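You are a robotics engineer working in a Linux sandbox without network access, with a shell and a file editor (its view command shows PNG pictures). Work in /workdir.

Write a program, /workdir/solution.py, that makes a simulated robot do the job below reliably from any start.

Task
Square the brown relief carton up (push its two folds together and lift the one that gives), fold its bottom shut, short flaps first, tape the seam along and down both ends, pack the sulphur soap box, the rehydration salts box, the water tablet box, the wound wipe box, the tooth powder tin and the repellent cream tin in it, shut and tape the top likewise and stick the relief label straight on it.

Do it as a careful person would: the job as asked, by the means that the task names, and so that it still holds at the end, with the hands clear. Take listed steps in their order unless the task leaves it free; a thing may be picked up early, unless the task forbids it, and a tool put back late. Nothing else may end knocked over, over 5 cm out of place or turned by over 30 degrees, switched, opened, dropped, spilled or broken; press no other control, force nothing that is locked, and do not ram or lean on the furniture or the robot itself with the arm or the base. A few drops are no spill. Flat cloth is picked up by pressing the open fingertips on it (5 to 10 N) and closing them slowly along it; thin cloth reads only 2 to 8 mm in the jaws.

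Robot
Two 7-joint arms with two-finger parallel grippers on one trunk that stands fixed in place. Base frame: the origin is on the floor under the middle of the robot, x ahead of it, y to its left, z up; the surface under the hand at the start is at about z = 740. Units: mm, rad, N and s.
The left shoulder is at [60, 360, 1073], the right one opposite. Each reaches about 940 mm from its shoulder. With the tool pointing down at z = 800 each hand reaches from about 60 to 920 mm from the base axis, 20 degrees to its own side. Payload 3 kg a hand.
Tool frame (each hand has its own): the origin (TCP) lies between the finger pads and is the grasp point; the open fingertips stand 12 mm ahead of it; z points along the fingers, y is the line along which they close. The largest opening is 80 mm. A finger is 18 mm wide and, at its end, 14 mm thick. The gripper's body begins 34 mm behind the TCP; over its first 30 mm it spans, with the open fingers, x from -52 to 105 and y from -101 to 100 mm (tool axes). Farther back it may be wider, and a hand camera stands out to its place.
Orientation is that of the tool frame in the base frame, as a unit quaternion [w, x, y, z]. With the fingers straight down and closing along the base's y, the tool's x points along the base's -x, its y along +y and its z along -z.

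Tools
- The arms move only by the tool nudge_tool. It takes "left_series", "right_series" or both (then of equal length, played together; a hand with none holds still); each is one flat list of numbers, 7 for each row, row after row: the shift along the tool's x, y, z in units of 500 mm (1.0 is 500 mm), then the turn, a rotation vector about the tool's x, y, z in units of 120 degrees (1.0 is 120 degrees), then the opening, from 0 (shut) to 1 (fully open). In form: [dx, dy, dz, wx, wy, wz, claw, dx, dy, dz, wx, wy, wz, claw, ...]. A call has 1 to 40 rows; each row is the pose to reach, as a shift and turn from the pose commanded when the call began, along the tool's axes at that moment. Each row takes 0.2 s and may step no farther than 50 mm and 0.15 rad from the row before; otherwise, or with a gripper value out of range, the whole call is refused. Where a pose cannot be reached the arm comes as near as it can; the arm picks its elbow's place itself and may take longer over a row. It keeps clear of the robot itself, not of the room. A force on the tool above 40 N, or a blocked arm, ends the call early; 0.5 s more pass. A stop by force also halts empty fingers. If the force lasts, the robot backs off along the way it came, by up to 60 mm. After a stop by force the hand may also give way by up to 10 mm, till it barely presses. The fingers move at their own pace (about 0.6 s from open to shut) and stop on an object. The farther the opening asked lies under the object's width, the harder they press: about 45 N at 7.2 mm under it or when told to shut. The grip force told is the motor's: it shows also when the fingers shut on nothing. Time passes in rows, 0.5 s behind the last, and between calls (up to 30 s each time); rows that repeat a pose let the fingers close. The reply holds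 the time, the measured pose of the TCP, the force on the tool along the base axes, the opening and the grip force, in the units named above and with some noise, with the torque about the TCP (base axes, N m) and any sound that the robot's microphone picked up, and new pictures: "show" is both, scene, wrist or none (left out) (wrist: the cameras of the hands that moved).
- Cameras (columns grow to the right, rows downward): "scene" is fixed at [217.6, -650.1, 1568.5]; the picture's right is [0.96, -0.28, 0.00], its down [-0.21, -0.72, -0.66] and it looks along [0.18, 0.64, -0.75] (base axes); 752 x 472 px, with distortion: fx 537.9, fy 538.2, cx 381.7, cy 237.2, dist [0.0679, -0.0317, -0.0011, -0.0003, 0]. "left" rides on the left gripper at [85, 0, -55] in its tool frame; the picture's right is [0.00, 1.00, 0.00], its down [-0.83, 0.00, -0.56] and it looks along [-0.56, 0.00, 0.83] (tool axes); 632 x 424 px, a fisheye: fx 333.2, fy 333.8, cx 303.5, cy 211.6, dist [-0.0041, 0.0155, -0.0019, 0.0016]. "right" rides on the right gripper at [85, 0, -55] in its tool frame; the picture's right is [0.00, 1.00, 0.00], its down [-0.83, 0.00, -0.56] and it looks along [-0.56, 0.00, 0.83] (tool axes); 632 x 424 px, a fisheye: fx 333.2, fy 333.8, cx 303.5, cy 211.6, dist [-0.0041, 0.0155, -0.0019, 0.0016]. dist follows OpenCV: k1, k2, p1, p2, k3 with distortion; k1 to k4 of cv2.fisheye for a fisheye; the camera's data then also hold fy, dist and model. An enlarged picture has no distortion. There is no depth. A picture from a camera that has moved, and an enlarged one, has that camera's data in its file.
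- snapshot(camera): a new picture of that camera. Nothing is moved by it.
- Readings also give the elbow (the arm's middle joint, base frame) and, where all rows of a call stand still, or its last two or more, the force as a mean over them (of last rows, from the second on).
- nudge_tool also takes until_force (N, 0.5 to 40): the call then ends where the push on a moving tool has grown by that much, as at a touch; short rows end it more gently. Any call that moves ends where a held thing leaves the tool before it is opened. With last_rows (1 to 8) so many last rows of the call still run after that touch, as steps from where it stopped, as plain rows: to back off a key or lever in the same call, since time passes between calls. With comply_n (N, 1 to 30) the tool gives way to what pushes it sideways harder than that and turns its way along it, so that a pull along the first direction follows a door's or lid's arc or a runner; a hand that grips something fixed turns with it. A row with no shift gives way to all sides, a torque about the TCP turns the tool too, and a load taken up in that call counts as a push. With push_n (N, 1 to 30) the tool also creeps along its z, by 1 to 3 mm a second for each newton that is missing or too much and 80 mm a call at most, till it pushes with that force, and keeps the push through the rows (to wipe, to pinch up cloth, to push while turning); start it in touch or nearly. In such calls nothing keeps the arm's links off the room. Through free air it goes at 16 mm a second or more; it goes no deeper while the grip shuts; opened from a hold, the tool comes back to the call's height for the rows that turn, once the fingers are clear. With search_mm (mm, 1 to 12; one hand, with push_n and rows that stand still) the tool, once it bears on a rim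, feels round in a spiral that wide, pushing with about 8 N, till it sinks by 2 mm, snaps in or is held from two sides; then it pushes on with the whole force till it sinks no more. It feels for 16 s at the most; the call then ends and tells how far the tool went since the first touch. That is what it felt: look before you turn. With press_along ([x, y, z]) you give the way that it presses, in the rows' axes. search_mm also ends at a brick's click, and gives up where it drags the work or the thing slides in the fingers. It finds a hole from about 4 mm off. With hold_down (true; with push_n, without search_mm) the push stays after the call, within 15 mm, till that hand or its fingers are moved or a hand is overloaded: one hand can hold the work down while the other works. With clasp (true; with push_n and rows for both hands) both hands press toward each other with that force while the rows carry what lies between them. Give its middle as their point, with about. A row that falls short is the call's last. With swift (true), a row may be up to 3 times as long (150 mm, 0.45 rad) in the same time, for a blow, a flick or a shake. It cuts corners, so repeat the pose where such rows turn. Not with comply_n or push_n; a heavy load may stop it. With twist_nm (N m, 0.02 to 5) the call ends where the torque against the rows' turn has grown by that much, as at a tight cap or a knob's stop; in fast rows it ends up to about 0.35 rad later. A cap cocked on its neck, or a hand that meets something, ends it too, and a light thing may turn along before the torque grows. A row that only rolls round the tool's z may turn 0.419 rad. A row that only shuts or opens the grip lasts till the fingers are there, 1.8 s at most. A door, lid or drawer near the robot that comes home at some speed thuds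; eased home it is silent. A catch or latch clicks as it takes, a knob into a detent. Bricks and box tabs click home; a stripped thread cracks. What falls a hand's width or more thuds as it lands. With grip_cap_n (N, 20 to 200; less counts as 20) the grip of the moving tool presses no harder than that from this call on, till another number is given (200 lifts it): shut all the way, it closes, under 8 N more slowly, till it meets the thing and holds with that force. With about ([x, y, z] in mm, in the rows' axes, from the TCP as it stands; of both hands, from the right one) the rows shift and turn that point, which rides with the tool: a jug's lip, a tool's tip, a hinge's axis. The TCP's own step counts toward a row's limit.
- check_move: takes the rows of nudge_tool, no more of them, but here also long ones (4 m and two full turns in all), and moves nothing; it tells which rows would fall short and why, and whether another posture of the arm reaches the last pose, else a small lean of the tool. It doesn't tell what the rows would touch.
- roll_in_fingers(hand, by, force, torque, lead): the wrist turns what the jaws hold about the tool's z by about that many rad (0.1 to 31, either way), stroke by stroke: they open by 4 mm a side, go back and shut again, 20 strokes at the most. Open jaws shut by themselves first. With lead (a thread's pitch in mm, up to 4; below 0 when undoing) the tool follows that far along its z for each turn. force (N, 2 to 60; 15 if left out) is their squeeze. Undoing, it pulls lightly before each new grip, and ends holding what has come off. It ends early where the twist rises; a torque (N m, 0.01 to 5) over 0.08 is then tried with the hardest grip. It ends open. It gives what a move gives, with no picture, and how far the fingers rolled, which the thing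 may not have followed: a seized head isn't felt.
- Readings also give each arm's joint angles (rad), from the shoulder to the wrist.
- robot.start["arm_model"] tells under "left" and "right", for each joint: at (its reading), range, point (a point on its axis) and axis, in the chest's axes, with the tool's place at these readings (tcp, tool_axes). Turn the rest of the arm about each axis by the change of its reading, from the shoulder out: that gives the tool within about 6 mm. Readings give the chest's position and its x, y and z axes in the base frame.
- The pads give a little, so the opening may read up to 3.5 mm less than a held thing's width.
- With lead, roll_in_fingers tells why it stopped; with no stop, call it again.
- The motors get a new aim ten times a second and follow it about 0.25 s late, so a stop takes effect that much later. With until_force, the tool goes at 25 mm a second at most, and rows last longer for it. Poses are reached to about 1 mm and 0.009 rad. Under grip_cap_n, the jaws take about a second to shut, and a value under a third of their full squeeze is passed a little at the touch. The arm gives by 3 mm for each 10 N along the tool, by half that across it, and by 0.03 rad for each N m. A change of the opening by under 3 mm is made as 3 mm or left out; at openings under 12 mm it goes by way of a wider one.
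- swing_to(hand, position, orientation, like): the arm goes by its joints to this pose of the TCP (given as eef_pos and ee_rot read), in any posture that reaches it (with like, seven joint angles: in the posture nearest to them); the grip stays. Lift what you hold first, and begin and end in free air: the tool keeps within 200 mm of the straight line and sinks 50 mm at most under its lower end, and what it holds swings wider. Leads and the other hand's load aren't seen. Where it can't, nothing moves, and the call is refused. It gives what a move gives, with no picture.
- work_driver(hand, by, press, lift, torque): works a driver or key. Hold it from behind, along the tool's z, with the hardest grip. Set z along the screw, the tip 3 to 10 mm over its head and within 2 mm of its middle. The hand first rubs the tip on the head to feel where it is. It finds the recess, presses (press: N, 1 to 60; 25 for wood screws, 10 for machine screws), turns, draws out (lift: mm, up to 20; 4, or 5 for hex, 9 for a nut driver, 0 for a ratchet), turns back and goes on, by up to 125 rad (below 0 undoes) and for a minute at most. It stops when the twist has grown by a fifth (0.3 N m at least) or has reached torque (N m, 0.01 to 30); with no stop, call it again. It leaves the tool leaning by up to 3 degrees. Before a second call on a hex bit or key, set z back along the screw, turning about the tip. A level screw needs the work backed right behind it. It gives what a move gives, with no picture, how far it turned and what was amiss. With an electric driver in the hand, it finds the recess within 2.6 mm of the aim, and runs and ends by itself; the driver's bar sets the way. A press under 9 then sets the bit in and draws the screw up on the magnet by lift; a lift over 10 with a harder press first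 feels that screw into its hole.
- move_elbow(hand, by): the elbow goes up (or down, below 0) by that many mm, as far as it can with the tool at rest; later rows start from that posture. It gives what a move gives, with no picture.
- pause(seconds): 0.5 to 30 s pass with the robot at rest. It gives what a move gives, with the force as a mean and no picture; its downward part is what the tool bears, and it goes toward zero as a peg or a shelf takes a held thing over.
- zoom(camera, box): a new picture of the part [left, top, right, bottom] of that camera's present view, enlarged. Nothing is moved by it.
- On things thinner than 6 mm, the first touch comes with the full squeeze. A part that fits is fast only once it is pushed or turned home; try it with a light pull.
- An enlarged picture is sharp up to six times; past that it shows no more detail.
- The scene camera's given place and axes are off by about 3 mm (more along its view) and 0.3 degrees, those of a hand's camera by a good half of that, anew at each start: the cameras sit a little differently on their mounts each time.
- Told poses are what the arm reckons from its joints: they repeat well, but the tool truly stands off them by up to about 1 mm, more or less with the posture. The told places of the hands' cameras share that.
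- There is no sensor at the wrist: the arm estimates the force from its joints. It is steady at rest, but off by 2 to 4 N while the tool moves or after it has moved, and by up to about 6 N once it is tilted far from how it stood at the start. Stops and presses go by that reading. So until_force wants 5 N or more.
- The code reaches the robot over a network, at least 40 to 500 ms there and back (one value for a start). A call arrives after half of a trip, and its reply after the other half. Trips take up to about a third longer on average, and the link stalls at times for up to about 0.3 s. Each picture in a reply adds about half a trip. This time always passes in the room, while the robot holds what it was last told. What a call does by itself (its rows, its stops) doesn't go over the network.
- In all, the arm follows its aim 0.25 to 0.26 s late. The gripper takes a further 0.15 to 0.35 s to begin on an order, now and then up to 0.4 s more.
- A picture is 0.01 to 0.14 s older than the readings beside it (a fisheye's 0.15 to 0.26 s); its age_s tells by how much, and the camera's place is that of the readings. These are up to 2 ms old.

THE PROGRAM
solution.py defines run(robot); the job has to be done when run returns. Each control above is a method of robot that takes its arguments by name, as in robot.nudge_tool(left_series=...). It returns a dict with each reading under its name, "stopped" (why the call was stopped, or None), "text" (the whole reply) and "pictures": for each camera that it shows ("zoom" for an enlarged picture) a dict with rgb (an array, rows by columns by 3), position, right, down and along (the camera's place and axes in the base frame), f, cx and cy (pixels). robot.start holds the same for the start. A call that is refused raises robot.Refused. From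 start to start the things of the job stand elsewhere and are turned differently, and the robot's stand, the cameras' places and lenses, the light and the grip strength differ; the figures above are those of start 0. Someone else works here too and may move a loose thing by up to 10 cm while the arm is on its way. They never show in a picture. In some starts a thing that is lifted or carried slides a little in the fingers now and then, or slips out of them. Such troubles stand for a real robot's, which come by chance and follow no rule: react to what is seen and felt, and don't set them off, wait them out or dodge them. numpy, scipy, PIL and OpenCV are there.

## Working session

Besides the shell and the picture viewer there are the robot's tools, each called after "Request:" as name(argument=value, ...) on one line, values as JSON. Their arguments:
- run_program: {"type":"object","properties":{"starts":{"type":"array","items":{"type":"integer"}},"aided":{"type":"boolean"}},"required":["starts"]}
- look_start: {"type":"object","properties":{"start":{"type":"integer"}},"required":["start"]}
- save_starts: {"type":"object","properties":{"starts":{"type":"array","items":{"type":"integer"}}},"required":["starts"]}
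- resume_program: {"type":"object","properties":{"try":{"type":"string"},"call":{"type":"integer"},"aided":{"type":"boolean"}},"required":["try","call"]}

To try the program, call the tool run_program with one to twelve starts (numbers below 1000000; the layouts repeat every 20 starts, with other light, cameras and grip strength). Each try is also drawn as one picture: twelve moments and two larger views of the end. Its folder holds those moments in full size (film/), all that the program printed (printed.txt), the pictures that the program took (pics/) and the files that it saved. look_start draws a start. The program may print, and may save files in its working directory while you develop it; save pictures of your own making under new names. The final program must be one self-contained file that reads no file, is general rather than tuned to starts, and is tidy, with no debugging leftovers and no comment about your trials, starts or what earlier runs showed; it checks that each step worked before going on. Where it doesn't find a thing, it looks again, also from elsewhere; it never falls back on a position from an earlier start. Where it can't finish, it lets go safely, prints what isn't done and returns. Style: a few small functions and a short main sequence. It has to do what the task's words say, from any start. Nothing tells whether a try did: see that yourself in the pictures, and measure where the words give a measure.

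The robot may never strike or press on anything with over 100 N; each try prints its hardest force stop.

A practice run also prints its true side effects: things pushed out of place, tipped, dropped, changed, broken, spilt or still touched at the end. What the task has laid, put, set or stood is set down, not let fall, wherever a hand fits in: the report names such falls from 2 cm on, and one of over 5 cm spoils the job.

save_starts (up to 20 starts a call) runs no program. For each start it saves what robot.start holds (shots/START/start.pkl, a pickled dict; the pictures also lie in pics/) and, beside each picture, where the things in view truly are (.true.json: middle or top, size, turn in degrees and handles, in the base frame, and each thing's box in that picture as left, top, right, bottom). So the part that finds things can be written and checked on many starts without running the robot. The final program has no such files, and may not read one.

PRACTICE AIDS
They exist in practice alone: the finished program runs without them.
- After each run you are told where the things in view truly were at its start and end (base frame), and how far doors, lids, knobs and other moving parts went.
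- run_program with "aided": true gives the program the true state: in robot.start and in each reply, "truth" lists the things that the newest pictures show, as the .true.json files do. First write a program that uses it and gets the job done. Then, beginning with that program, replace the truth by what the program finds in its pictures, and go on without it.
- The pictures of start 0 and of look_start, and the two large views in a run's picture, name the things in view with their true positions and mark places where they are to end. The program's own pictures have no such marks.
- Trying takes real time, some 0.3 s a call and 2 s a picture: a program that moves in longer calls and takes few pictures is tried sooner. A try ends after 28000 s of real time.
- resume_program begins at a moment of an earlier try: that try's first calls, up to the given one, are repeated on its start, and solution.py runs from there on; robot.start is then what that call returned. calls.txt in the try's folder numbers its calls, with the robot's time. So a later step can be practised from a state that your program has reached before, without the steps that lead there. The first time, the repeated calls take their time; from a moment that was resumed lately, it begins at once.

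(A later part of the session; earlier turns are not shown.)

```bash
cd /workdir; cat p/e_tape.py p/h_main.py p/z_dev.py src/full.py mk.sh res.sh
```

```text
# ---------------------------------------------------------------- taping

ROLLER = vec(139, -52, 30)                  # in the gun's frame: nose, roll side, up
GUN_GRIP = vec(-45, -19.5, 30), rot(Y, -18) @ down(0)
SET_DOWN = (28, 0, 0), (72, 3, 42), (54, 20, -92), (50, 3, -40)     # height, pitch and roll, by quarter turns


def gun_grip(gun, up=0, opening=None):
    return gun(*GUN_GRIP[0]) + up * Z, gun.R @ GUN_GRIP[1], opening


def take_gun(arms, bench):
    """Grips the gun by its handle; the place where it first lay is its home."""
    for _ in range(4):
        gun = bench.gun = search(arms, "right", bench.gun, find_gun)
        arms.travel("right", gun_grip(gun, 70, 60))
        seen = find_gun(arms.look("right"), near(gun, 150))
        if not seen or not alike(seen, gun, 9, 4):
            continue
        arms.go(right=gun_grip(gun, 45))
        if not arms.go(right=gun_grip(gun), step=5, until_force=12) and 19 < arms.grip("right") < 27:
            bench.gun_home = bench.gun_home or gun
            return
        arms.open("right", 60)
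    raise Trouble("the tape gun could not be picked up")


def handle_grip(gun, fallen):
    """Pose of the hand that has gripped the gun's handle from above as it had fallen."""
    R = rot(X, -90 * round(fallen.roll / 90)) @ rot(Y, np.clip(-fallen.pitch, -20, 20)) @ down(0)
    return gun(*vec(-108, -27.5, 0) - 3 * R[:, 2]), gun.R @ R, None


def drag_gun(arms, gun, to, blocks):
    """Slides a gun that leaves the hand no room toward a place, with the fingertips on its roll."""
    top = disc(gun, 52, (-25, 28))[:, 2].max() - TABLE
    pose = max((Place(*gun.o[:2], yaw).tips((0, 0, top + 8), down(0), 30) for yaw in range(0, 360, 15)),
               key=lambda pose: ease("right", pose, blocks))
    arms.travel("right", lifted(pose, 30))
    arms.go(right=pose, step=8)
    arms.press("right", 8)
    arms.press("right", 10, [arms.shifted("right", 130 * vec(*unit(to.o[:2] - gun.o[:2]), 0))], step=8)


def turn_gun(arms, gun, pose, to):
    """Picks the gun up and sets it down leaning, so that it settles a quarter turn nearer to lying flat."""
    arms.travel("right", lifted(pose, 70))
    arms.go(right=pose, step=5, until_force=10)
    if arms.grip("right") > 18:
        quarters = round(gun.roll / 90) % 4
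        arms.go(right=arms.shifted("right", 50 * Z), step=10)
        arms.travel("right", handle_grip(Place(*to.o[:2], to.yaw, 140, 0, 90 * quarters), gun))
        pose = handle_grip(Place(*to.o[:2], to.yaw, *SET_DOWN[quarters]), gun)
        arms.go(right=lifted(pose, 40), step=15)
        arms.go(right=pose, step=3, until_force=7)
    arms.open("right", 60)
    arms.go(right=arms.shifted("right", -60 * arms.aim["right"][1][:, 2]), step=10)


def recover_gun(arms, bench):
    """After a slip, finds the gun and brings it to lie flat where it can be gripped."""
    take_over(arms, "right")
    clear = Place(570, bench.right + 220, -45)
    leaflet = [(Place(bench.back + dx, bench.label.o[1] - 340, 0), (200, 520, h)) for dx, h in ((40, 80), (70, 270))]
    blocks = leaflet + ([(bench.box, (2 * LONG, 2 * WIDE, bench.crease))] if bench.box else [])
    places = [Place(*arms.aim["right"][0][:2], 0), clear, bench.spot]
    for _ in range(12):
        gun = find_fallen(list(survey(arms, "right", places[0])), lambda p: bench.holds(p) & near(places[0], 380)(p))
        if not gun or not near(places[0], 120)(gun.o):
            places = [Place(*gun.o[:2], 0), *places] if gun else places[1:] + places[:1]
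            continue
        at, R, _ = pose = handle_grip(gun, gun)
        turn = twist("right", pose)
        pose = at, rot(Z, np.clip(turn, -150, 150) - turn) @ R, 75
        if room(hand_points(pose), blocks) < 5 or not 300 < reach("right", at) < 780:
            drag_gun(arms, gun, clear, blocks)
        elif gun.R[2, 2] < 0.95 or gun.z > 48 or abs(turn) > 100:
            turn_gun(arms, gun, pose, clear)
            places.insert(0, clear)
        else:
            bench.gun = Place(*gun(-34, -8, 0)[:2], wrap(gun.yaw))
            return
    raise Trouble("the tape gun fell and could not be laid flat again")


def lay_gun(arms, bench, to, height):
    arms.go(right=[gun_grip(to, height), gun_grip(to, 20)], step=30)
    arms.go(right=gun_grip(to, 1), step=5)
    arms.open("right", 60)
    bench.gun = to


def use_gun(arms, bench, to, work=None):
    """Takes the gun up, works with it and lays it down at a place, unless it slips out on the way."""
    take_gun(arms, bench)
    try:
        arms.go(right=gun_grip(bench.gun, 30), step=10)
        if work:
            work()
        lay_gun(arms, bench, to, 120 if work else 30)
    except Slipped:
        arms.open("right", 60)
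        recover_gun(arms, bench)
    except Trouble as trouble:
        print("The work with the tape gun was broken off:", trouble)
        RETRY(trouble)
        arms.go(left=arms.raised("left", 350), slack=ANY)
        for shift in (vec(-20, -20, 90), vec(-20, -180, 0)):
            arms.go(right=arms.shifted("right", shift), step=20, slack=ANY)
        lay_gun(arms, bench, to, 200)
    arms.go(right=arms.raised("right", 180))


def move_gun(arms, bench, to):
    for _ in range(5):
        bench.gun = search(arms, "right", bench.gun, find_gun)
        if alike(bench.gun, to, 25, 12):
            return
        use_gun(arms, bench, to)
    raise Trouble("the tape gun could not be put in its place")


def roller_at(box, out, x, z, tilt, wind=0, y=0):
    """Hand pose that puts the roller over the seam; the handle leans by tilt toward -x.

    The handle gives in the fingers: the wrist is wound on to press the roller against an end wall,
    and the gun then stands farther out."""
    nose, side = vec(sin(tilt), 0, -cos(tilt)), vec(cos(tilt), 0, sin(tilt))
    R = box.R @ np.column_stack([nose, side, np.cross(nose, side)])
    return box(x, y, z) + R @ (GUN_GRIP[0] - ROLLER - out * X), R @ GUN_GRIP[1] @ rot(Z, wind), None


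def hold(arms, box, at, R, opening):
    """The left fingertips come down on the carton's top and stay pressing."""
    arms.go(left=box.tips(at + Z * 5, R, opening), step=15)
    arms.hold_down("left", 14)


def flatten(arms, box, top):
    """The right hand pushes both long flaps down; the left one takes over, leaning clear of the tape's way."""
    R, S = rot(Y, 20) @ down(180), rot(Z, -52) @ rot(Y, -30) @ down(0)
    arms.go(right=[box.tips((80, -60, top + 170), R, 80), box.tips((80, 0, top + 90), R)],
            left=[box.tips((-64, 190, top + 200), S, 70), box.tips((-64, 160, top + 60), S)])
    arms.go(right=box.tips((80, 0, top + 3), R), step=12)
    arms.go(left=[box.tips((-64, 90, top + 30), S), box.tips((-64, 0, top + 25), S)])
    hold(arms, box, vec(-64, 0, top + 2), S, 70)
    arms.go(right=[box.tips((90, 0, top + 50), R), box.tips((90, -120, top + 150), R)])


def stroke(arms, box, top):
    """Rolls the tape up the far end, along the seam and down the near end, and cuts it."""
    def move(*way, step=6):
        arms.go(right=[roller_at(box, out, x, top + z, *rest) for x, z, *rest in way], step=step)

    def roll(*xs):
        arms.press("right", 8, [roller_at(box, out, x, top + 11, 3) for x in xs], step=8)
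        REP(arms,box)
        check(arms.width("right") < arms.held["right"] + 2, "the roller caught on the carton")
        return (arms.aim["right"][0] - roller_at(box, 0, xs[-1], top + 11, 3)[0])[2]

    out, wind = 0, 260 / arms.now["right_grip_force"]
    arms.go(right=arms.raised("right", 260))
    arms.swing("right", roller_at(box, 0, -30, top + 70, 0, y=-190), [-.8, .7, .6, 1.3, .6, 2.1, 1])
    move((138, 50, 0, 0, -60), (138, 30, 0), (138, -48, 0), step=30)
    move((126, -48, 0), *[(126, z, 0, wind) for z in (-48, -48, -10, -10)])
    REP(arms,box)
    out = 0.35 * wind
    move((124, -10, 0), (124, 2, 0), (119, 12, 0), (110, 17, 0), (99, 16, 2), (95, 13, 3))
    REP(arms,box)
    out = roll(*[95] * 6, 50)
    arms.go(left=[arms.shifted("left", 30 * Z), arms.shifted("left", box.R @ vec(35, 170, 100))])
    out = roll(-60)
    R = rot(X, -20) @ down(-90)
    arms.go(left=[box.tips((85, 150, top + 70), R, 30), box.tips((80, 30, top + 40), R)])
    hold(arms, box, vec(80, 30, top + 3), R, 30)
    out = roll(-104)
    short('  z',round(out,1),round(wind,1),arms.now["right_grip_force"])
    move(*[(-104, 15, tilt) for tilt in range(2, 63, 5)], step=20)
    move((-113, 15, 62), (-125, 13, 62), (-133, 3, 62), (-133, -11, 62), (-124, -11, 62))
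    REP(arms,box)
    move(*[(-124, z, 62, -wind) for z in (-11, -11, -46, -46)])
    REP(arms,box)
    for tilt in (58, 52, 47, 43, 40, 37, 34, 31, 27):
        askew = 2.6 * (arms.width("right") - arms.held["right"])
        move(*[(-117, -40, tilt, -askew)] * 2, step=12)
        REP(arms,box)
        if tilt < 45 and arms.last_heard("snap"):
            break
    move((-145, -40, 42), (-155, 30, 20), step=15)
    arms.go(left=[box.tips((80, 40, top + 50), R), box.tips((60, 200, top + 120), R)])
    move((-150, 30, 10, 0, -190), (-170, 90 - top, 0, 0, -260), step=40)


def tape_seen(pics, box, top):
    """The share of the far end, the seam and the near end on which the tape's redder colour shows."""
    def taped(pic, points):
        hue, saturation, _ = sample(pic, box.points([points + y * Y for y in (-48, -45, -42, -9, -6, -3, 6, 9, 12, 45, 48, 51)]))
        red = (saturation * (1 - wrap(hue) / 60)).reshape(4, 3, -1).mean(1)
        return np.minimum(red[1], red[2]) > (red[0] + red[3]) / 2 + 0.04

    tail = [vec(0, 0, top - z) for z in range(10, 40, 3)]
    seam = np.array([(x, 0, top) for x in range(-100, 101, 5)])
    return (taped(pics[0], tail + LONG * X).mean(), (taped(pics[0], seam) | taped(pics[1], seam)).mean(),
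            taped(pics[1], tail - LONG * X).mean())


def tape_shut(arms, bench):
    """Tapes the seam on top and lays the gun down, after the second seam where it lay at first."""
    top, gun_to = bench.crease + 3, bench.park if bench.crease == UPTURNED else bench.gun_home
    flatten(arms, bench.box, top)
    pics = [arms.look_from(right=pose)[0]
            for pose in (camera_pose(bench.box(0, 0, top), 130, 0, 340), view_pose(bench.box, "right"))]
    find_box(arms, bench, (90, 90, 90, 90), pics=pics)
    box = bench.box
    use_gun(arms, bench, gun_to, lambda: stroke(arms, box.moved(0, 5), top))
    pics = look_round(arms, {h: camera_pose(box(s * 90, 0, top - 33), box.yaw - 50 - s * 88, 42, 400) for h, s in HANDS})
    find_box(arms, bench, (80, 90, 80, 90), pics=pics)
    check(min(tape_seen(pics, bench.box, top)) > 0.8, "the tape does not lie as it should")


def park_gun(arms, bench):
    move_gun(arms, bench, bench.park)


def return_gun(arms, bench):
    move_gun(arms, bench, bench.gun_home)


# ---------------------------------------------------------------- the job

STEPS = (("make room for the carton", make_room),
         ("lay the tape gun ready", park_gun),
         ("square the carton up", square_up),
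         ("stand it bottom up", stand_bottom_up),
         ("fold the bottom's short flaps", tuck_short_flaps),
         ("turn it for taping", steer),
         ("fold the bottom's long flaps", fold_long_flaps),
         ("tape the bottom", tape_shut),
         ("lay the tape gun aside", park_gun),
         ("turn the carton upright", turn_upright),
         ("turn it for packing", steer),
         ("open its top", splay_long_flaps),
         ("pack the goods", pack),
         ("fold the top", fold_top),
         ("tape the top", tape_shut),
         ("put the tape gun back", return_gun),
         ("turn the carton for labelling", turn_shut_carton),
         ("stick the label on", stick_label))


def withdraw(arms):
    """Sets down what is still held and takes both hands up."""
    arms.sync()
    for hand in list(arms.held):
        with suppress(Trouble):
            arms.go(**{hand: arms.shifted(hand, Z * (TABLE + TIP - arms.aim[hand][0][2]))}, step=5, until_force=6)
        arms.open(hand, min(80, arms.width(hand) + 20))
    for hand in SIDE:
        with suppress(Trouble):
            arms.go(**{hand: arms.raised(hand, 350)}, step=20, slack=ANY)


def attempt(arms, bench, step, tries=4):
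    """Does a step; after trouble it withdraws, looks at the carton afresh and tries again."""
    for _ in range(tries - 1):
        try:
            return step(arms, bench)
        except Trouble as trouble:
            print("Trying again:", trouble)
            RETRY(trouble)
            withdraw(arms)
            if bench.box:
                find_box(arms, bench, bench.flaps)
            elif bench.tube:
                find_tube(arms, bench)
    step(arms, bench)


def run(robot):
    arms, todo = Arms(robot), list(STEPS)
    try:
        bench = Bench(arms)
        while todo:
            attempt(arms, bench, todo[0][1])
            del todo[0]
    except (Trouble, robot.Refused) as trouble:
        withdraw(arms)
        print(f"Stopped: {trouble}. Not done: {', '.join(name for name, _ in todo)}.")
# ======== dev harness
import json, builtins, pickle
def log(*a):
    with open('log.txt','a') as f: f.write(' '.join(str(x) for x in a)+'\n')
def short(*a):
    log(*a)
    with open('short.txt','a') as f: f.write(' '.join(str(x) for x in a)+'\n')
SPY=[]; ARMS=[]
class Spy:
    def __init__(s,r): s.r=r; s.start=r.start; s.Refused=r.Refused; s.n=N0; s.truth={}; s.new={}; s.take(r.start); SPY.append(s)
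    def take(s,o):
        s.new={t['name']:t for t in o.get('truth',[]) or []}
        for k in('carton leaflet','label feeder'):
            if k in s.new and k in s.truth:
                d=np.subtract(s.new[k]['centre']+[s.new[k]['yaw']],s.truth[k]['centre']+[s.truth[k]['yaw']])
                if abs(d).max()>1: short('MOVED',s.n,k,d)
        s.truth.update(s.new)
    def __getattr__(s,k):
        def f(**kw):
            try: o=getattr(s.r,k)(**kw)
            except s.r.Refused as e:
                short('REFUSED',s.n+1,k,kw.get('hand'),str(e)[:200]); raise
            s.n+=1
            if o.get('pictures'): s.take(o)
            hs=[h for h in('left','right') if h+'_series' in kw or kw.get('hand')==h]
            if k in('nudge_tool','swing_to','move_elbow'):
                (short if o['stopped'] and 'as was asked' not in o['stopped'] else log)(f"{s.n}[{o['time']:.0f}]{'S' if k=='swing_to' else ''}"+''.join(f" {h[0]}{np.round(o[h+'_eef_pos']).astype(int).tolist()} F{np.round(o[h+'_force']).astype(int).tolist()}"+(f" w{o[h+'_grip_width']}" if o[h+'_grip_force']>2 else '')+(f" q{np.round(o[h+'_joint angles'],1).tolist()}" if not QUIET else '') for h in hs).replace(', ',','),(o['stopped'] or '')[8:130])
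            ex=[l for l in o['text'].split('\n') if not l.startswith(('left_','right_','time','chest','left joints','right joints','stops so far','stopped in'))]
            if ex and k not in('zoom','snapshot'): short(f'   {s.n} TEXT',str(ex)[:200])
            return o
        return f
def P(p): return f"({p.o[0]:.0f},{p.o[1]:.0f},{p.yaw:.1f})" if p else 'None'
def dump(b):
    short('edges',*np.round([b.front,b.right,b.left,b.back]),'open',P(b.opening),'park',P(b.park),'spot',P(b.spot),'worth %.0f'%b.worth(b.spot))
    json.dump(SPY[0].truth,open('truth.json','w')); pickle.dump(({**ARMS[0].squint,'gain':ARMS[0].gain},{k:(v.o[0],v.o[1],v.yaw) for k,v in vars(b).items() if isinstance(v,Place)},{k:(v.o[0],v.o[1],v.yaw) for k,(v,_) in b.goods.items()},[b.front,b.right,b.left,b.back]),open('bench.pkl','wb'))
def tr(new,*more):
    out=[]
    for n,t in new.items():
        if n=='brown relief carton' and 'carton' in more: out.append(f"C{t['centre']} y{t['yaw']} t{t['tilt']}")
        elif n.endswith('inside') and 'carton' in more: out.append(f"I{t['top']}")
        elif 'now' in t and 'carton' in more:
            if abs(t['now'])>1.5: out.append(f"{''.join(w[0] if w!='back' else 'k' for w in n[20:].split())} {t['now']:.0f}")
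        elif 'now' not in t and 'carton' not in n and any(m in n for m in more): out.append(f"{t.get('centre')} y{t.get('yaw')} t{t.get('tilt')}")
    return ' '.join(sorted(out)).replace('.0','').replace(', ',',')
def T(a,*more):
    a.robot.snapshot(camera='scene'); short('   T',tr(SPY[0].new,*more))
_fit=fit
def fit(pics,colour,shape,guesses,steps,glossy=False):
    r=_fit(pics,colour,shape,guesses,steps,glossy)
    key={'card':'carton','white':'relief label','yellow':'soap','blue':'water','orange':'salts','green':'wipe','purple':'repellent','red':'tooth' if glossy else 'gun'}[colour]
    short(f'  fit@{SPY[0].n}',key,P(r[0]),np.round(r[1]).astype(int).tolist() or '','%.2f'%r[2],*([int(r[3])] if len(steps)==4 and glossy else []),'|',tr(SPY[0].new,key))
    views,scores,solids=DBG.pop(); ims=[]
    for v in views:
        im=np.uint8(np.clip(cv2.cvtColor(cv2.merge([v.hue,v.sat,v.val]),cv2.COLOR_HSV2BGR),0,255))
        cv2.drawContours(im,cv2.findContours(v.cover(solids),cv2.RETR_LIST,cv2.CHAIN_APPROX_NONE)[0],-1,(255,0,255),1); ims.append(im)
    cv2.imwrite(f'fit_{SPY[0].n:03d}_{key.split()[-1]}.jpg',np.hstack(ims))
    return r
_ff=find_fallen
def find_fallen(pics,allowed):
    g=_ff(pics,allowed); views,best,area=DBG.pop()
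    short(f'  fallen@{SPY[0].n}',np.round(best).astype(int).tolist(),int(area),'|',tr(SPY[0].new,'gun')); G=Place(*best); ims=[]
    for v in views:
        im=np.uint8(np.clip(1.3*cv2.cvtColor(cv2.merge([v.hue,v.sat,v.val]),cv2.COLOR_HSV2BGR),0,255))
        for m in gun_parts(G,v): cv2.drawContours(im,cv2.findContours(np.uint8(m),cv2.RETR_LIST,cv2.CHAIN_APPROX_NONE)[0],-1,(255,0,255),1)
        ims.append(im)
    cv2.imwrite(f'fallen_{SPY[0].n:03d}.jpg',np.hstack(ims)); return g
def traced(name):
    f=globals()[name]
    def g(*a,**k):
        short(f'> {name} @{SPY[0].n}',*[x for x in a if isinstance(x,str)]); return f(*a,**k)
    globals()[name]=g
for _n in 'take_gun recover_gun drag_gun turn_gun stroke grab set_aside stow relocate take_label lay_label'.split():
    if _n in globals(): traced(_n)
def INHAND(a,n):
    a.go(show="wrist",right=STILL); p=a.picture("right"); pickle.dump((a.now['pictures']['right'],a.pose('right'),a.squint['right'],a.gain['right'],SPY[0].new.get('red tape gun')),open(f'in_{SPY[0].n:03d}{n}.pkl','wb'))
def REP(a,box): log('     rep',(a.force('right')@box.R).round(1),a.width('right'),a.now['right_grip_force'])
def peek(a,cam,box):
    return a.robot.zoom(camera=cam,box=box)['pictures']['zoom']
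def RETRY(e):
    import traceback; short('RETRY',SPY[0].n,e,[f.name+':%d'%f.lineno for f in traceback.extract_tb(e.__traceback__) if f.name not in('g','run','main','go','both','check','attempt')])
def steps(a,b,first=0,last=99):
    for name,f in STEPS[first:last]:
        short(f'>> {name} @{SPY[0].n}'); attempt(a,b,f)
    log('DONE')
def run(robot):
    a=Arms(Spy(robot)); ARMS.append(a)
    for h,_ in HANDS:
        a.aim[h]=(*a.pose(h),0 if a.now[h+'_grip_force']>5 else min(80,a.width(h)))
    try: main(a)
    except Trouble as e:
        import traceback; short('TROUBLE',SPY[0].n,e,[f.name+':%d'%f.lineno for f in traceback.extract_tb(e.__traceback__) if f.name not in('g','run','main','go','both')]); robot.snapshot(camera='scene')
    except Exception as e:
        import traceback; short(traceback.format_exc()[-500:]); robot.snapshot(camera='scene')

def restore(a,run):
    sq,pl,goods,e=pickle.load(open(run,'rb')) if isinstance(run,str) else pickle.loads(run)
    a.gain=sq.pop('gain',a.gain); a.squint=sq; b=Bench.__new__(Bench)
    for k,v in pl.items(): setattr(b,k,Place(*v))
    b.gun_home=b.gun; b.tube=b.box=b.crease=b.flaps=None; b.packed=[]; b.goods={k:(Place(*v),GOODS[k][1]) for k,v in goods.items()}; b.front,b.right,b.left,b.back=e
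    b.feeder=[(b.label.moved(28), (120, 118, 76)), (b.label, (110, 91, 76))]
    return b
def CK(a,**ways):
    rows=a.rows({h:w if isinstance(w,list) else [w] for h,w in ways.items()},40)[:40]
    o=a.robot.r.check_move(**{h+'_series':a.series(h,rows) for h in ways})
    return f'{len(rows)} rows: '+' '.join(o['text'].split('\n'))[:170]
def J(a): short('  J',*[np.round(a.now[h+'_joint angles'],2).tolist() for h,_ in HANDS],a.now['left_elbow'],a.now['right_elbow'])
def tails(pics,box,top):
    ims=[]
    for pic,s in zip(pics,(1,-1)):
        pts=box.points(np.array([[(s*LONG,y,top-z) for y in np.arange(-80,80,.5)] for z in np.arange(-10,100,.5)]))
        im=np.uint8(np.clip(1.6*cv2.cvtColor(cv2.merge(sample(pic,pts)),cv2.COLOR_HSV2BGR),0,255))
        for z in (0,50): im[2*z+20,:30]=255
        ims.append(im)
    for pic in pics:
        pts=box.points(np.array([[(x,y,top) for x in np.arange(-120,120,.75)] for y in np.arange(-82.5,82.5,.75)]))
        ims.append(np.uint8(np.clip(1.3*cv2.cvtColor(cv2.merge(sample(pic,pts)),cv2.COLOR_HSV2BGR),0,255)))
    def red(im): h,s,v=cv2.split(cv2.cvtColor(np.float32(im),cv2.COLOR_BGR2HSV)); return s*(1-wrap(h)/60)
    out=[]
    for im in ims[:2]:
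        r=red(im); c=r[:,135:185].mean(1)-r[:,np.r_[60:90,230:260]].mean(1); d=c[60:210]; g=d[:-6]-d[6:]; out.append(round((g.argmax()+63)/2-13))
    for im,sl in ((ims[2],slice(220,290)),(ims[3],slice(30,100))):
        r=red(im)[:,sl].mean(1); k=np.convolve(r,np.ones(64),'same'); out.append(round((k[60:160].argmax().item()+60)*.75-82.5-.4,1))
    short('  tails,centre',out)
    cv2.imwrite(f'tape_{SPY[0].n:03d}.jpg',np.hstack(ims))
_ts=tape_seen
def tape_seen(pics,box,top):
    tails(pics,box,top); r=_ts(pics,box,top); short('  tape',np.round(r,2)); return r
def ZS(a,p,name,half=60):
    pic=a.robot.r.snapshot(camera='scene')['pictures']['scene']
    c=np.array([pic['right'],pic['down'],pic['along']])@(p-pic['position']); u,v=c[:2]/c[2]*pic['f']+[pic['cx'],pic['cy']]
    z=a.robot.r.zoom(camera='scene',box=[int(u-half),int(max(0,v-half*.75)),int(u+half),int(max(0,v-half*.75)+half*1.5)])['pictures']['zoom']; a.robot.n+=2
    cv2.imwrite(f'z_{name}.jpg',z['rgb'][...,::-1])
def LW(a,*tag):
    a.robot.snapshot(camera='scene'); t=SPY[0].new; w=[v['now'] for n,v in t.items() if n.endswith(('left wall','right wall'))]+[180-v['now'] for n,v in t.items() if n.endswith('back wall')]
    c=t.get('brown relief carton',{})
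    short(*tag,'F',a.force('left').round()[1:],a.force('right').round()[1:],'z',round(a.pose('left')[0][2]-740,1),round(a.pose('right')[0][2]-740,1),'wall',w[:1],'tilt',c.get('tilt'),c.get('centre'))
def main(a):
    b=Bench(a); dump(b); steps(a,b)
#!/bin/bash
# mk.sh N0 : dev build
cd /workdir; (cat p/[a-y]_*.py; echo; echo "N0=${1:-0}; QUIET=${2:-0}"; cat p/z_dev.py src/e.py) > solution.py; python3 -m py_compile solution.py
#!/bin/bash
# res.sh RUN N0 [QUIET] : dev build with the bench of RUN; src/e.py uses B(a)
cd /workdir; (cat p/[a-y]_*.py; echo; echo "N0=${2:-0}; QUIET=${3:-0}"; python3 -c "
import glob;print('BENCHPK=',repr(open(glob.glob('/workdir/runs/$1*/bench.pkl')[0],'rb').read()))"; echo "def B(a): return restore(a,BENCHPK)"; cat p/z_dev.py src/e.py) > solution.py; python3 -m py_compile solution.py
```

```bash
cd /workdir; cat p/d_carton.py p/f_pack.py p/g_label.py; cat G.sh ed.py t_in.py; ls runs | tail -20
```

```text
# ---------------------------------------------------------------- setting the carton up

def drag_flat(arms, bench, to):
    """Slides the flat carton under two fingertips to where both hands have room."""
    for _ in range(4):
        flat = bench.flat = search(arms, "right", bench.flat.moved(0, -95), find_flat)
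        if alike(flat, to, 14, 4):
            return flat
        a, b = flat(0, -95, 0), to(0, -95, 0)
        way = [Place(*(a + t * (b - a))[:2], flat.yaw * (1 - t * t)).tips((0, 0, 8), down(0), 80)
               for t in np.linspace(0, 1, 8)]
        arms.go(right=[lifted(way[0], 100), lifted(way[0], 12)])
        arms.press("right", 8, [STILL] * 12)
        arms.press("right", 8, [lifted(pose, arms.aim["right"][0][2] - pose[0][2]) for pose in way], step=10)
        bench.flat = to
    raise Trouble("the flat carton would not slide")


def at_folds(flat, left, right, z):
    return {"left": (flat(0, left, z), flat.R @ down(-90), 45), "right": (flat(0, right, z), flat.R @ down(90), 45)}


def lifting(flat, angle):
    """The left hand stops one fold while the right one pushes the other up on its arc."""
    nip = np.interp(angle, (10, 20), (3.3, 0))
    right = at_folds(flat, 0, nip - 105.5 - 0.38 * angle - 190 * cos(angle), max(16, 7 + 190 * sin(angle)))["right"]
    return dict(at_folds(flat, 119 - nip, 0, 14.5), right=right)


def squeeze(arms, place):
    """The force with which the hands press toward each other along a place's y."""
    return (arms.force("left") - arms.force("right")) @ place.R[:, 1] / 2


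def squeezing(flat, angle):
    """Both hands at the folds while the carton stands on the crease between them."""
    rise = np.degrees(np.arctan2(190 * sin(angle), 220 + 190 * cos(angle))) - 11
    lean, y = 0.3 * max(0, angle - 75), -110 - 0.35 * (angle - 30)
    left = vec(0, y + 220 * cos(rise) + 9 * cos(lean), 14 + 220 * sin(rise) - 9 * sin(lean))
    right = vec(0, y - 190 * cos(angle - rise) - 9 * cos(lean / 2), 7 + 190 * sin(angle - rise) - 9 * sin(lean / 2))
    return {"left": (flat(*left), flat.R @ rot(X, -lean) @ down(-90), 45),
            "right": (flat(*right), flat.R @ rot(X, lean / 2) @ down(90), 45)}


def square_up(arms, bench):
    """Pushes the two folds together and on past square, so that the carton stays open."""
    flat = drag_flat(arms, bench, bench.opening)
    arms.both([at_folds(flat, 133, -323, z) for z in (220, 40)])
    arms.both([at_folds(flat, 133, -323, 16)], step=10)
    arms.both([lifting(flat, 2)], step=3)
    arms.both([lifting(flat, angle) for angle in range(4, 31, 2)])
    if squeeze(arms, flat) > 14:
        arms.both([lifting(flat, angle) for angle in range(28, 1, -2)] + [at_folds(flat, 133, -323, 16)])
        raise Trouble("the fold did not give")
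    arms.both([squeezing(flat, angle) for angle in range(35, 124, 4)])
    arms.wait(30)
    arms.both([squeezing(flat, angle) for angle in range(118, 85, -4)])
    arms.go(left=arms.shifted("left", vec(0, 60, 60)), right=arms.shifted("right", vec(0, -40, 60)))
    find_tube(arms, bench)


def clasp(box, half, z, roll=0, steep=False):
    """The right fingertips lie flat on one wall and turn it; a left fingertip is its pivot."""
    pitch, side, drop = (35, 25, 5) if steep else (12, 30, 0)
    R = rot(Z, -side) @ rot(X, pitch - 90) @ down(90)
    lean = np.interp(z, (140, 195), (20, 0)) * (roll == -180)
    return {"left": box.tips(vec(0, half, z - drop) - R @ vec(9, -54, 0), R, 80),
            "right": box.tips((0, -half - 9 * sin(lean), z), rot(X, -lean) @ rot(Y, roll) @ rot(X, 90) @ down(-90), 60)}


def tumble(arms, box, to, half, heights, angle):
    """Lifts the carton between both hands and turns its near side up by the angle."""
    above = clasp(box, half + 70, 350, -angle)
    arms.swing("left", above["left"], [.5, .3, .3, 2.2, 2.3, .6, .4])
    arms.swing("right", above["right"], [.5, .4, -.7, 1.9, .9, 2, .4 - np.radians(angle)])
    arms.both([above, clasp(box, half + 30, heights[0], -angle)])
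    arms.both([clasp(box, half - 6, heights[0], -angle)], step=5)
    check(squeeze(arms, box) > 6, "the carton is not between the hands")
    low = heights[1] < 120
    arms.both([clasp(b, half - 6, 195, roll) for b, roll in ((box, -angle), (to, -angle * 0.75), (to, -angle / 2), (to, 0))]
              + [clasp(to, half - 6, max(120, heights[1] + 10), 0, steep) for steep in (False, low)], step=15)
    arms.both([clasp(to, half - 6, heights[1] - 2, 0, low)], step=5)
    arms.both([clasp(to, half + 20, heights[1], 0, low)], step=8)
    arms.both([clasp(to, half + 70, 350, 0, low)])
    arms.swing("right", view_pose(to, "right"), [.3, -.5, -.4, 2.2, 0, 1.5, -1.6])
    arms.swing("left", view_pose(to, "left"), [.8, -.5, .1, 2.2, 0, 1.2, 0])


def stand_bottom_up(arms, bench):
    x, y, _ = bench.spot.o
    tumble(arms, bench.tube, Place(x + 39, y, 0), LONG, (135, 141), 90)
    bench.crease = UPTURNED
    find_box(arms, bench, (0, 0, 0, 0), Place(x, y, 90))


def tuck_short_flaps(arms, bench):
    """Folds the bottom's short flaps far in, so that they spring back no more than to level."""
    def pushing(phi, lean, reach=42, out=0):
        poses = {}
        for h, s in HANDS:
            R = rot(X, -s * lean) @ down(0)
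            at = vec(24, s * (LONG + 2 + out - reach * sin(phi)), UPTURNED + reach * cos(phi)) - s * 14 * R[:, 1]
            poses[h] = bench.box.moved(turn=-90).tips(at, R, 0)
        return poses

    way = [pushing(phi, np.interp(phi, (0, 66, 110, 125, 155), (75, 35, 35, 32, 14))) for phi in range(0, 156, 5)]
    arms.both([pushing(0, 40, 150, 60), pushing(0, 75, 42, 40)] + way[::3] + way[-1:])
    arms.wait(30)
    arms.both(way[:11:-3] + [pushing(30, 45, 60), pushing(0, 30, 150, 60)])
    find_box(arms, bench, (0, 90, 0, 90))
    check(min(bench.flaps[1::2]) > 60, "the short flaps did not stay folded")


def steer(arms, bench):
    """Pinches the left flap and slides the carton to where it can be taped."""
    def pinching(t, up, opening):
        place = Place(*(box.o + t * (to.o - box.o))[:2], box.yaw + t * (to.yaw - box.yaw))
        return place(0, WIDE - 1, bench.crease + 75 + up), place.R @ down(0), opening

    box, to = bench.box, bench.spot
    arms.go(left=arms.shifted("left", vec(0, 100, 0)), right=pinching(0, 110, 60))
    arms.go(right=pinching(0, 0, 60), step=20)
    check(arms.grip("right") > 0.8, "the flap was not between the fingers")
    arms.go(right=[pinching(t, 1, 0) for t in np.linspace(0, 1, 12)])
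    arms.open("right", 60)
    arms.go(right=pinching(1, 80, 60))
    find_box(arms, bench, bench.flaps, to)
    check(alike(bench.box, to, 20, 8), "the carton did not follow the hand")


def on_flap(box, side, crease, phi, reach=58, lean=25, out=0, skew=0):
    """The fingertips on the outside of a flap that is folded in by phi; side 0 is the left wall."""
    R = rot(X, -lean)
    at = vec(0, (LONG if side % 180 else WIDE) + out - reach * sin(phi) + 3 * cos(phi),
             crease + reach * cos(phi) + 5 * sin(phi)) + np.clip(90 - phi - lean, -9, 9) * R[:, 1]
    return box.moved(turn=side).tips(at, rot(Y, skew) @ R @ down(-90), 0 if skew else 50)


def on_long_flaps(box, crease, *how):
    return {"left": on_flap(box, 0, crease, *how), "right": on_flap(box, 180, crease, *how)}


def crease_long_flaps(arms, bench):
    """Keeps the long flaps down till their creases have set and lets them go."""
    arms.wait(30)
    arms.both([on_long_flaps(bench.box, bench.crease, *how) for how in ((70,), (45,), (30, 80), (0, 170, 10, 40))])
    find_box(arms, bench, (55, 90, 55, 90))
    check(min(bench.flaps[::2]) > 35, "the long flaps did not stay folded")


def fold_long_flaps(arms, bench):
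    arms.both([on_long_flaps(bench.box, UPTURNED, *how) for how in ((0, 170, 10, 40), (0, 62, 25, 30))])
    arms.both([on_long_flaps(bench.box, UPTURNED, phi) for phi in (*range(0, 91, 10), 93)])
    crease_long_flaps(arms, bench)


def turn_upright(arms, bench):
    """The carton is set down less askew, which keeps the right forearm off the leaflet."""
    to = Place(bench.spot.o[0] - 15, bench.spot.o[1], 10)
    tumble(arms, bench.box, to, WIDE, (117, 72), 180)
    bench.crease = RIM
    find_box(arms, bench, (0, 0, 0, 0), to)


def splay_long_flaps(arms, bench):
    """Bends the top's long flaps out of the hand's way."""
    def splaying(phi, up=0):
        return {h: bench.box.tips((0, s * (85 + 70 * sin(phi)), RIM + 2 + 70 * cos(phi) + up),
                                  rot(X, -s * np.interp(phi, (0, 60), (14, 8))) @ down(-s * 90), 50) for h, s in HANDS}

    arms.both([splaying(10, 150), splaying(-7, 50)])
    arms.both([splaying(phi) for phi in (-7, *range(0, 101, 10))], step=15)
    arms.wait(25)
    arms.both([splaying(70), splaying(40), splaying(40, 100)])
    find_box(arms, bench, SPLAYED)
    check(max(bench.flaps[::2]) < -45, "the long flaps did not stay open")


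def fold_top(arms, bench):
    """Folds the short flaps, and holds them down while the long ones follow."""
    def on_short_flaps(phi, out=0, up=0):
        return {h: lifted(on_flap(box, -s * 90, RIM, phi, 60 - phi / 9, lean, out, -12), up)
                for (h, s), lean in zip(HANDS, (8, 0))}

    def fold(hand, side):
        outside = on_flap(box, side, RIM, -65, 85, out=20)
        arms.go(**{hand: [lifted(outside, 100), outside] + [
            on_flap(box, side, RIM, phi, np.interp(phi, (-65, 0), (85, 60)), np.interp(phi, (0, 40), (25, 38)))
            for phi in (-65, *range(-60, 20, 10), *range(20, 90, 4))]})

    box = bench.box
    arms.both([on_short_flaps(0, 15, 90), on_short_flaps(0, 15)] + [on_short_flaps(phi) for phi in (*range(0, 91, 10), 96)])
    arms.wait(15)
    arms.both([on_short_flaps(70), on_short_flaps(45), on_short_flaps(45, 20, 70)])
    R = rot(X, 10) @ down(90)
    arms.go(left=box.tips((0, 230, 260), down(-90)))
    arms.go(right=[box.tips((0, -45, 230), R, 80), box.tips((0, -45, 150), R)])
    arms.go(right=box.tips((0, -45, 85), R), step=8)
    arms.hold_down("right", 10, 10)
    fold("left", 0)
    arms.hold_down("left", 15, 15)
    arms.go(right=[box.tips((0, -55, 130), R), box.tips((0, -70, 220), R)])
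    fold("right", 180)
    arms.go(right=on_flap(box, 180, RIM, 92, 60, 38))
    crease_long_flaps(arms, bench)


# ---------------------------------------------------------------- packing

DEPTH = 14.0                    # how far the fingertips reach down a thing's sides
OPEN_CARTON = (226, 360, 190)   # the room that it takes with its flaps
COLUMN = Place(*SHOULDER["left"], 0), (200, 200, 400)


def rest(arms, hand):
    arms.travel(hand, (vec(450, 540 * SIDE[hand], 1100), down(0), 80))


def hand_for(place):
    return "left" if reach("left", place.o) > 330 else "right"


def grasps(size, plain):
    """Ways to hold a thing, in its own frame. A plain one is upright, central and across its width."""
    is_round = size[0] == size[1]
    for turn in range(0, 360, 15 if is_round else 180 if plain else 90):
        along, across = size[:2] if turn % 180 == 0 else size[1::-1]
        shifts = (0,) if plain or is_round else (0, -along / 4, along / 4)
        leans = [(0, 0)] if plain else product((0, -25, 25), (0, -14, 14))
        for shift, (pitch, roll) in product(shifts, leans):
            if across < 73:
                yield (vec(shift * cos(turn), shift * sin(turn), size[2] - DEPTH + abs(roll) / 7),
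                       rot(Z, turn) @ rot(Y, pitch) @ rot(X, roll) @ down(0), min(80, across + 20))


def ease(hand, pose, blocks):
    """The room round a hand, less a little for a twisted wrist and for leaning."""
    points, turn = hand_points(pose), abs(twist(hand, pose))
    free = min(room(points, blocks), 4 * (points[:, 2].min() - TABLE), 16)
    wrist = pose[0] - 250 * pose[1][:, 2]
    cramped = turn > 150 or not 325 < reach(hand, wrist) < 790 or min(reach(h, wrist) for h in SIDE) < 190
    return free - 99 * cramped - turn / 60 - 8 * abs(pose[1][2, 1]) - abs(pose[1][2, 0])


def best_grasp(place, size, blocks, plain):
    options = [(ease(hand_for(place), place.tips(*grasp), blocks), grasp) for grasp in grasps(size, plain)]
    return max(options, key=lambda option: option[0])


def choose_grasp(place, size, blocks):
    """A plain grasp where there is room for one, else the roomiest; and whether it is plain."""
    (free, plain), (most, other) = (best_grasp(place, size, blocks, plain) for plain in (True, False))
    return (plain, True) if free > min(4, most - 2) else (other, False)


def take_over(arms, hand):
    """Sends the other hand out of the way."""
    for other, _ in HANDS:
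        if other != hand and abs(arms.aim[other][0][1]) < 520:
            rest(arms, other)
    return hand


def relocate(arms, bench, name, *places):
    """Looks all round for one of the goods that is not where it was."""
    for place in (*places, bench.goods[name][0], bench.spot, bench.label.moved(-60, 200)):
        pics = list(survey(arms, take_over(arms, hand_for(place)), place))
        found = find_stray(pics, lambda p: bench.holds(p) & near(place, 330)(p) & (p[..., 1] > bench.spot.o[1] - 230),
                           *GOODS[name])
        if found:
            bench.goods[name] = found
            return
    raise Trouble(f"the {name} is nowhere to be seen")


def grab(arms, bench, name, obstacles):
    """Looks for one of the goods and grips it; gives the hand, the grasp and whether that is plain."""
    blocks = bench.blocks(name) + obstacles
    for _ in range(6):
        was, size = bench.goods[name]
        hand = take_over(arms, hand_for(was))
        grasp, plain = choose_grasp(was, size, blocks)
        arms.travel(hand, lifted(was.tips(*grasp), 90))
        found = find_good(arms.look(hand), near(was, 60), GOODS[name][0], size, was.z)
        if not found or not near(was, 20)(found[0].o):
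            relocate(arms, bench, name)
            continue
        turn = 0 if size[0] == size[1] else wrap(found[0].yaw - was.yaw, 180)
        place = Place(*found[0].o[:2], was.yaw + turn, was.z)
        bench.goods[name], pose = (place, size), place.tips(*grasp)
        if room(hand_points(pose), blocks) < min(3, room(hand_points(was.tips(*grasp)), blocks) - 1):
            continue
        arms.go(**{hand: [lifted(pose, 90), lifted(pose, DEPTH + 12)]})
        if not arms.go(**{hand: pose}, step=5, until_force=10) and arms.grip(hand, 20) > size[1] - 6:
            return hand, grasp, plain
        arms.open(hand, pose[2])
    raise Trouble(f"the {name} could not be picked up")


def put_down(arms, hand, pose, above):
    """Carries the held thing over a pose, lowers it till it touches and lets go."""
    arms.travel(hand, lifted((*pose[:2], 0), above))
    arms.go(**{hand: lifted((*pose[:2], 0), -4)}, step=3, until_force=6)
    arms.open(hand, pose[2])
    arms.go(**{hand: arms.raised(hand, 240)}, slack=80)


def free_place(bench, name, hand, grasp, blocks):
    """A place nearby where a thing can be set down as it is held and then gripped plainly."""
    def worth(to):
        free = min(ease(hand, to.tips(*grasp), blocks), room(good_shape(size)(to)[0], blocks),
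                   best_grasp(to, size, blocks, True)[0])
        return min(free, 12) - np.linalg.norm(to.o - place.o) / 100

    place, size = bench.goods[name]
    spots = [Place(bench.front + dx, y, yaw) for dx in range(55, 380, 30)
             for y in np.arange(bench.left - 55, bench.label.o[1] - 60, -30) for yaw in range(0, 360, 45)]
    return max((to for to in spots if 340 < reach(hand, to.o) < 740 and room(to.o[None], blocks) > 40), key=worth)


def set_aside(arms, bench, name, hand, grasp, obstacles):
    """Puts the held thing down where the hand has room."""
    to = free_place(bench, name, hand, grasp, bench.blocks(name) + obstacles)
    put_down(arms, hand, to.tips(*grasp), 25)
    bench.goods[name] = to, bench.goods[name][1]


def recover(arms, bench, name, hand):
    """After a slip, finds where the thing has come to rest."""
    below = Place(*arms.aim[hand][0][:2], 0)
    arms.open(hand, 80)
    relocate(arms, bench, name, below)


def in_the_way(bench, name):
    place, size = bench.goods[name]
    return (near(bench.spot, 200)(place.o) or room(place.o[None], bench.taken()) < 0
            or best_grasp(place, size, [(bench.spot, OPEN_CARTON)], True)[0] < 6)


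def make_room(arms, bench):
    """Moves the goods that lie too near to where the carton is going to stand."""
    for name in [*GOODS] * 3:
        if in_the_way(bench, name):
            hand, grasp, _ = grab(arms, bench, name, [COLUMN])
            try:
                set_aside(arms, bench, name, hand, grasp, [COLUMN, *bench.taken()])
            except Slipped:
                recover(arms, bench, name, hand)


def rests_on(corner, size, packed):
    """The height above the bench at which a thing and the fingers come to rest in the carton."""
    points = block(corner, np.linspace(-0.5, 0.5, 5) * size[0], np.linspace(-0.5, 0.5, 5) * (size[1] + 30), (0,))
    return max([FLOOR] + [place.z + h for place, (l, w, h) in packed if room(points, [(place, (l, w, 999))]) < 0])


def stow(arms, bench, name, hand):
    """Sets the held thing down where it will lie lowest, in one of the three corners that the arm has room for."""
    box, size = bench.box, bench.goods[name][1]
    _, width, height = size
    z, row, column = min((rests_on(box.moved(45 * row, 45 * column), size, bench.packed), row, column)
                         for row, column in ((-1, SIDE[hand]), (1, -1), (1, 1)))
    lean = np.interp(z + height, (32, 36, 38, 40, 64), (16, 15, 10, 8, 3))
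    at = vec(row * 45, column * (45 - (height - DEPTH) * sin(lean)), FLOOR + height - DEPTH + width / 2 * sin(lean))
    R = rot(X, column * lean) @ down(0 if row > 0 else -180)
    put_down(arms, hand, box.tips(at, R, width + 10), z - FLOOR + 30)
    corner = box.moved(45 * row, 45 * column)
    bench.goods[name] = Place(*corner.o[:2], box.yaw, z), size
    if not find_good(arms.look(hand), near(corner, 50), GOODS[name][0], size, z):
        relocate(arms, bench, name)


def next_good(bench, obstacles):
    """The boxes come before the tins, and among them the one with the most room."""
    return max([name for name in bench.goods if "box" in name] or bench.goods,
               key=lambda name: best_grasp(*bench.goods[name], bench.blocks(name) + obstacles, True)[0])


def pack(arms, bench):
    for _ in range(24):
        if not bench.goods:
            return find_box(arms, bench, SPLAYED)
        obstacles = [COLUMN, (bench.box, OPEN_CARTON)]
        name = next_good(bench, obstacles)
        hand, grasp, plain = grab(arms, bench, name, obstacles)
        try:
            if plain:
                stow(arms, bench, name, hand)
            else:
                set_aside(arms, bench, name, hand, grasp, obstacles)
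        except Slipped:
            recover(arms, bench, name, hand)
            find_box(arms, bench, SPLAYED)
        if room(bench.goods[name][0].o[None], [(bench.box, (2 * LONG, 2 * WIDE, RIM))]) < 0:
            bench.packed.append(bench.goods.pop(name))
    raise Trouble("the goods could not all be packed")
# ---------------------------------------------------------------- labelling

TOP = RIM + 2.5


def pinch(label, x, z, pitch, opening=None):
    """Left hand pose at the label's near end, one finger above it and one below."""
    return label.tips((x, 0, z), rot(Y, pitch - 90) @ down(-90), opening)


def turn_shut_carton(arms, bench):
    """A fingertip on each long wall turns the carton to the heading at which the left arm can label it."""
    def pushers(turn, gap, z):
        b = box.moved(turn=turn)
        return {h: b.tips((s * 75, s * (WIDE + 9 + gap), z), rot(X, -s * 10) @ down(-s * 90), 0) for h, s in HANDS}

    box = bench.box
    by = SEAM - 55 - box.yaw
    arms.both([pushers(0, 25, 220), pushers(0, 12, 68)])
    arms.both([pushers(turn, 0, 68) for turn in np.linspace(0, by, 15)], step=10)
    arms.both([pushers(by, 12, 68), pushers(by, 25, 220)])
    find_box(arms, bench, (90, 90, 90, 90), box.moved(turn=by))
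    check(alike(bench.box, box.moved(turn=by), 50, 12), "the carton did not turn")


def take_label(arms, label):
    label = search(arms, "left", label, find_label)
    arms.swing("left", pinch(label, -90, 220, 40), [.3, .3, .6, 2.4, -2, .8, .8])
    arms.go(left=[pinch(label, -80, 150, 40, 44), pinch(label, -60, 84, 40)])
    arms.go(left=pinch(label, -38, 84, 40), step=8)
    arms.go(left=pinch(label, -38, 90, 40, 20), step=8)
    arms.open("left", 12)
    arms.grip("left")
    arms.go(left=[pinch(label, -35, 105, 40), pinch(label, -25, 135, 40), pinch(label, -25, 190, 40)], step=6)
    check(share(arms.look("left")[0], "white", block(label, (-10, 40), (-25, 25), (75,))) < 0.4, "the label stayed on its feeder")


def lay_label(arms, label):
    """Lays the label's far end down, holds it there and lets the rest follow."""
    R = rot(Y, 28) @ down(180)
    arms.go(left=pinch(label, -6, TOP + 130, 42), right=label.tips((60, -300, 280), down(180), 50))
    arms.go(left=pinch(label, -6, TOP + 85, 42))
    arms.go(left=[pinch(label, x, TOP + z, 42) for x, z in ((-6, 72), (-20, 52), (-31, 28))], step=4)
    arms.go(right=[label.tips((70, -60, TOP + 130), R), label.tips((40, 0, TOP + 30), R)])
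    arms.go(right=label.tips((38, 0, TOP + 8), R), step=8)
    arms.hold_down("right", 8)
    arms.open("left", 20)
    arms.go(left=pinch(label, -60, TOP + 42, 42), step=3)
    arms.go(left=[pinch(label, -110, TOP + 110, 42), pinch(label.moved(0, 200), -60, TOP + 200, 42)])
    for x in (40, 15, -15, -42):
        arms.go(right=[arms.shifted("right", 15 * Z), label.tips((x, 0, TOP + 15), down(180), 44),
                       label.tips((x, 0, TOP + 3), down(180))], step=15)
        arms.press("right", 10)


def stick_label(arms, bench):
    goal = bench.box.moved(0, 46)
    take_label(arms, bench.label)
    lay_label(arms, goal)
    label, _, match, _ = fit(carton_views(arms, bench.box), "white", label_shape(TOP), [(*goal.o[:2], goal.yaw)], (10, 10, 6))
    check(match > 0.7 and alike(label, goal, 25, 6), "the label is not straight on the carton")
#!/bin/bash
# G.sh RUN [pattern] [tail]: key lines of each start
n=${1:-$(ls /workdir/runs | tail -1 | cut -c1-3)}
for d in /workdir/runs/${n}_*; do echo "## $(basename $d) $(grep -c DONE $d/log.txt)"; grep -E "${2:-TROUBLE|RETRY|left the|fallen|tails|  z |crack|thud|stopped|Error|limit|out of reach}" $d/short.txt | tail -n ${3:-14} | cut -c1-230; done
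def sub(f,*pairs):
    s=open(f).read()
    for a,b in zip(pairs[::2],pairs[1::2]):
        assert a in s,(f,a); s=s.replace(a,b)
    open(f,'w').write(s)
from off import *
def get(f):
    pic,pose,sq,gain,t=pickle.load(open(f,'rb'))
    axes=np.array([pic["right"], pic["down"], pic["along"]])
    return dict(pic, axes=Rotation.from_rotvec(sq).as_matrix().T @ axes, opening=22,rgb=cv2.GaussianBlur(np.float32(pic["rgb"] * gain), (0, 0), 0.7)),pose,t
if __name__=='__main__':
    fs=sorted(glob.glob('runs/100_start*/in_*.pkl')); print(len(fs),[f[14:-4] for f in fs if 'c.' in f])
    ims=[]
    for f in [f for f in fs if 'start10/in_1' in f or 'start12/in_1[13]' in f or 'start2/in_' in f][:8]+[f for f in fs if 'c.' in f][2:10]:
        pic,pose,t=get(f); im=cv2.resize(np.uint8(np.clip(pic['rgb'][...,::-1]*1.3,0,255)),(316,212)); cv2.putText(im,f[14:-4],(2,12),0,.4,(0,255,255)); ims.append(im)
    cv2.imwrite('v/m.png',np.vstack([np.hstack(ims[i:i+4]) for i in range(0,16,4)]))
118_start8
119_start12
120_start12
121_start12
122_start12
123_start12
124_start12
125_start13
125_start14
125_start15
125_start17
125_start18
125_start19
126_start0
126_start1
126_start12
126_start2
126_start4
126_start9
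127_start4
```

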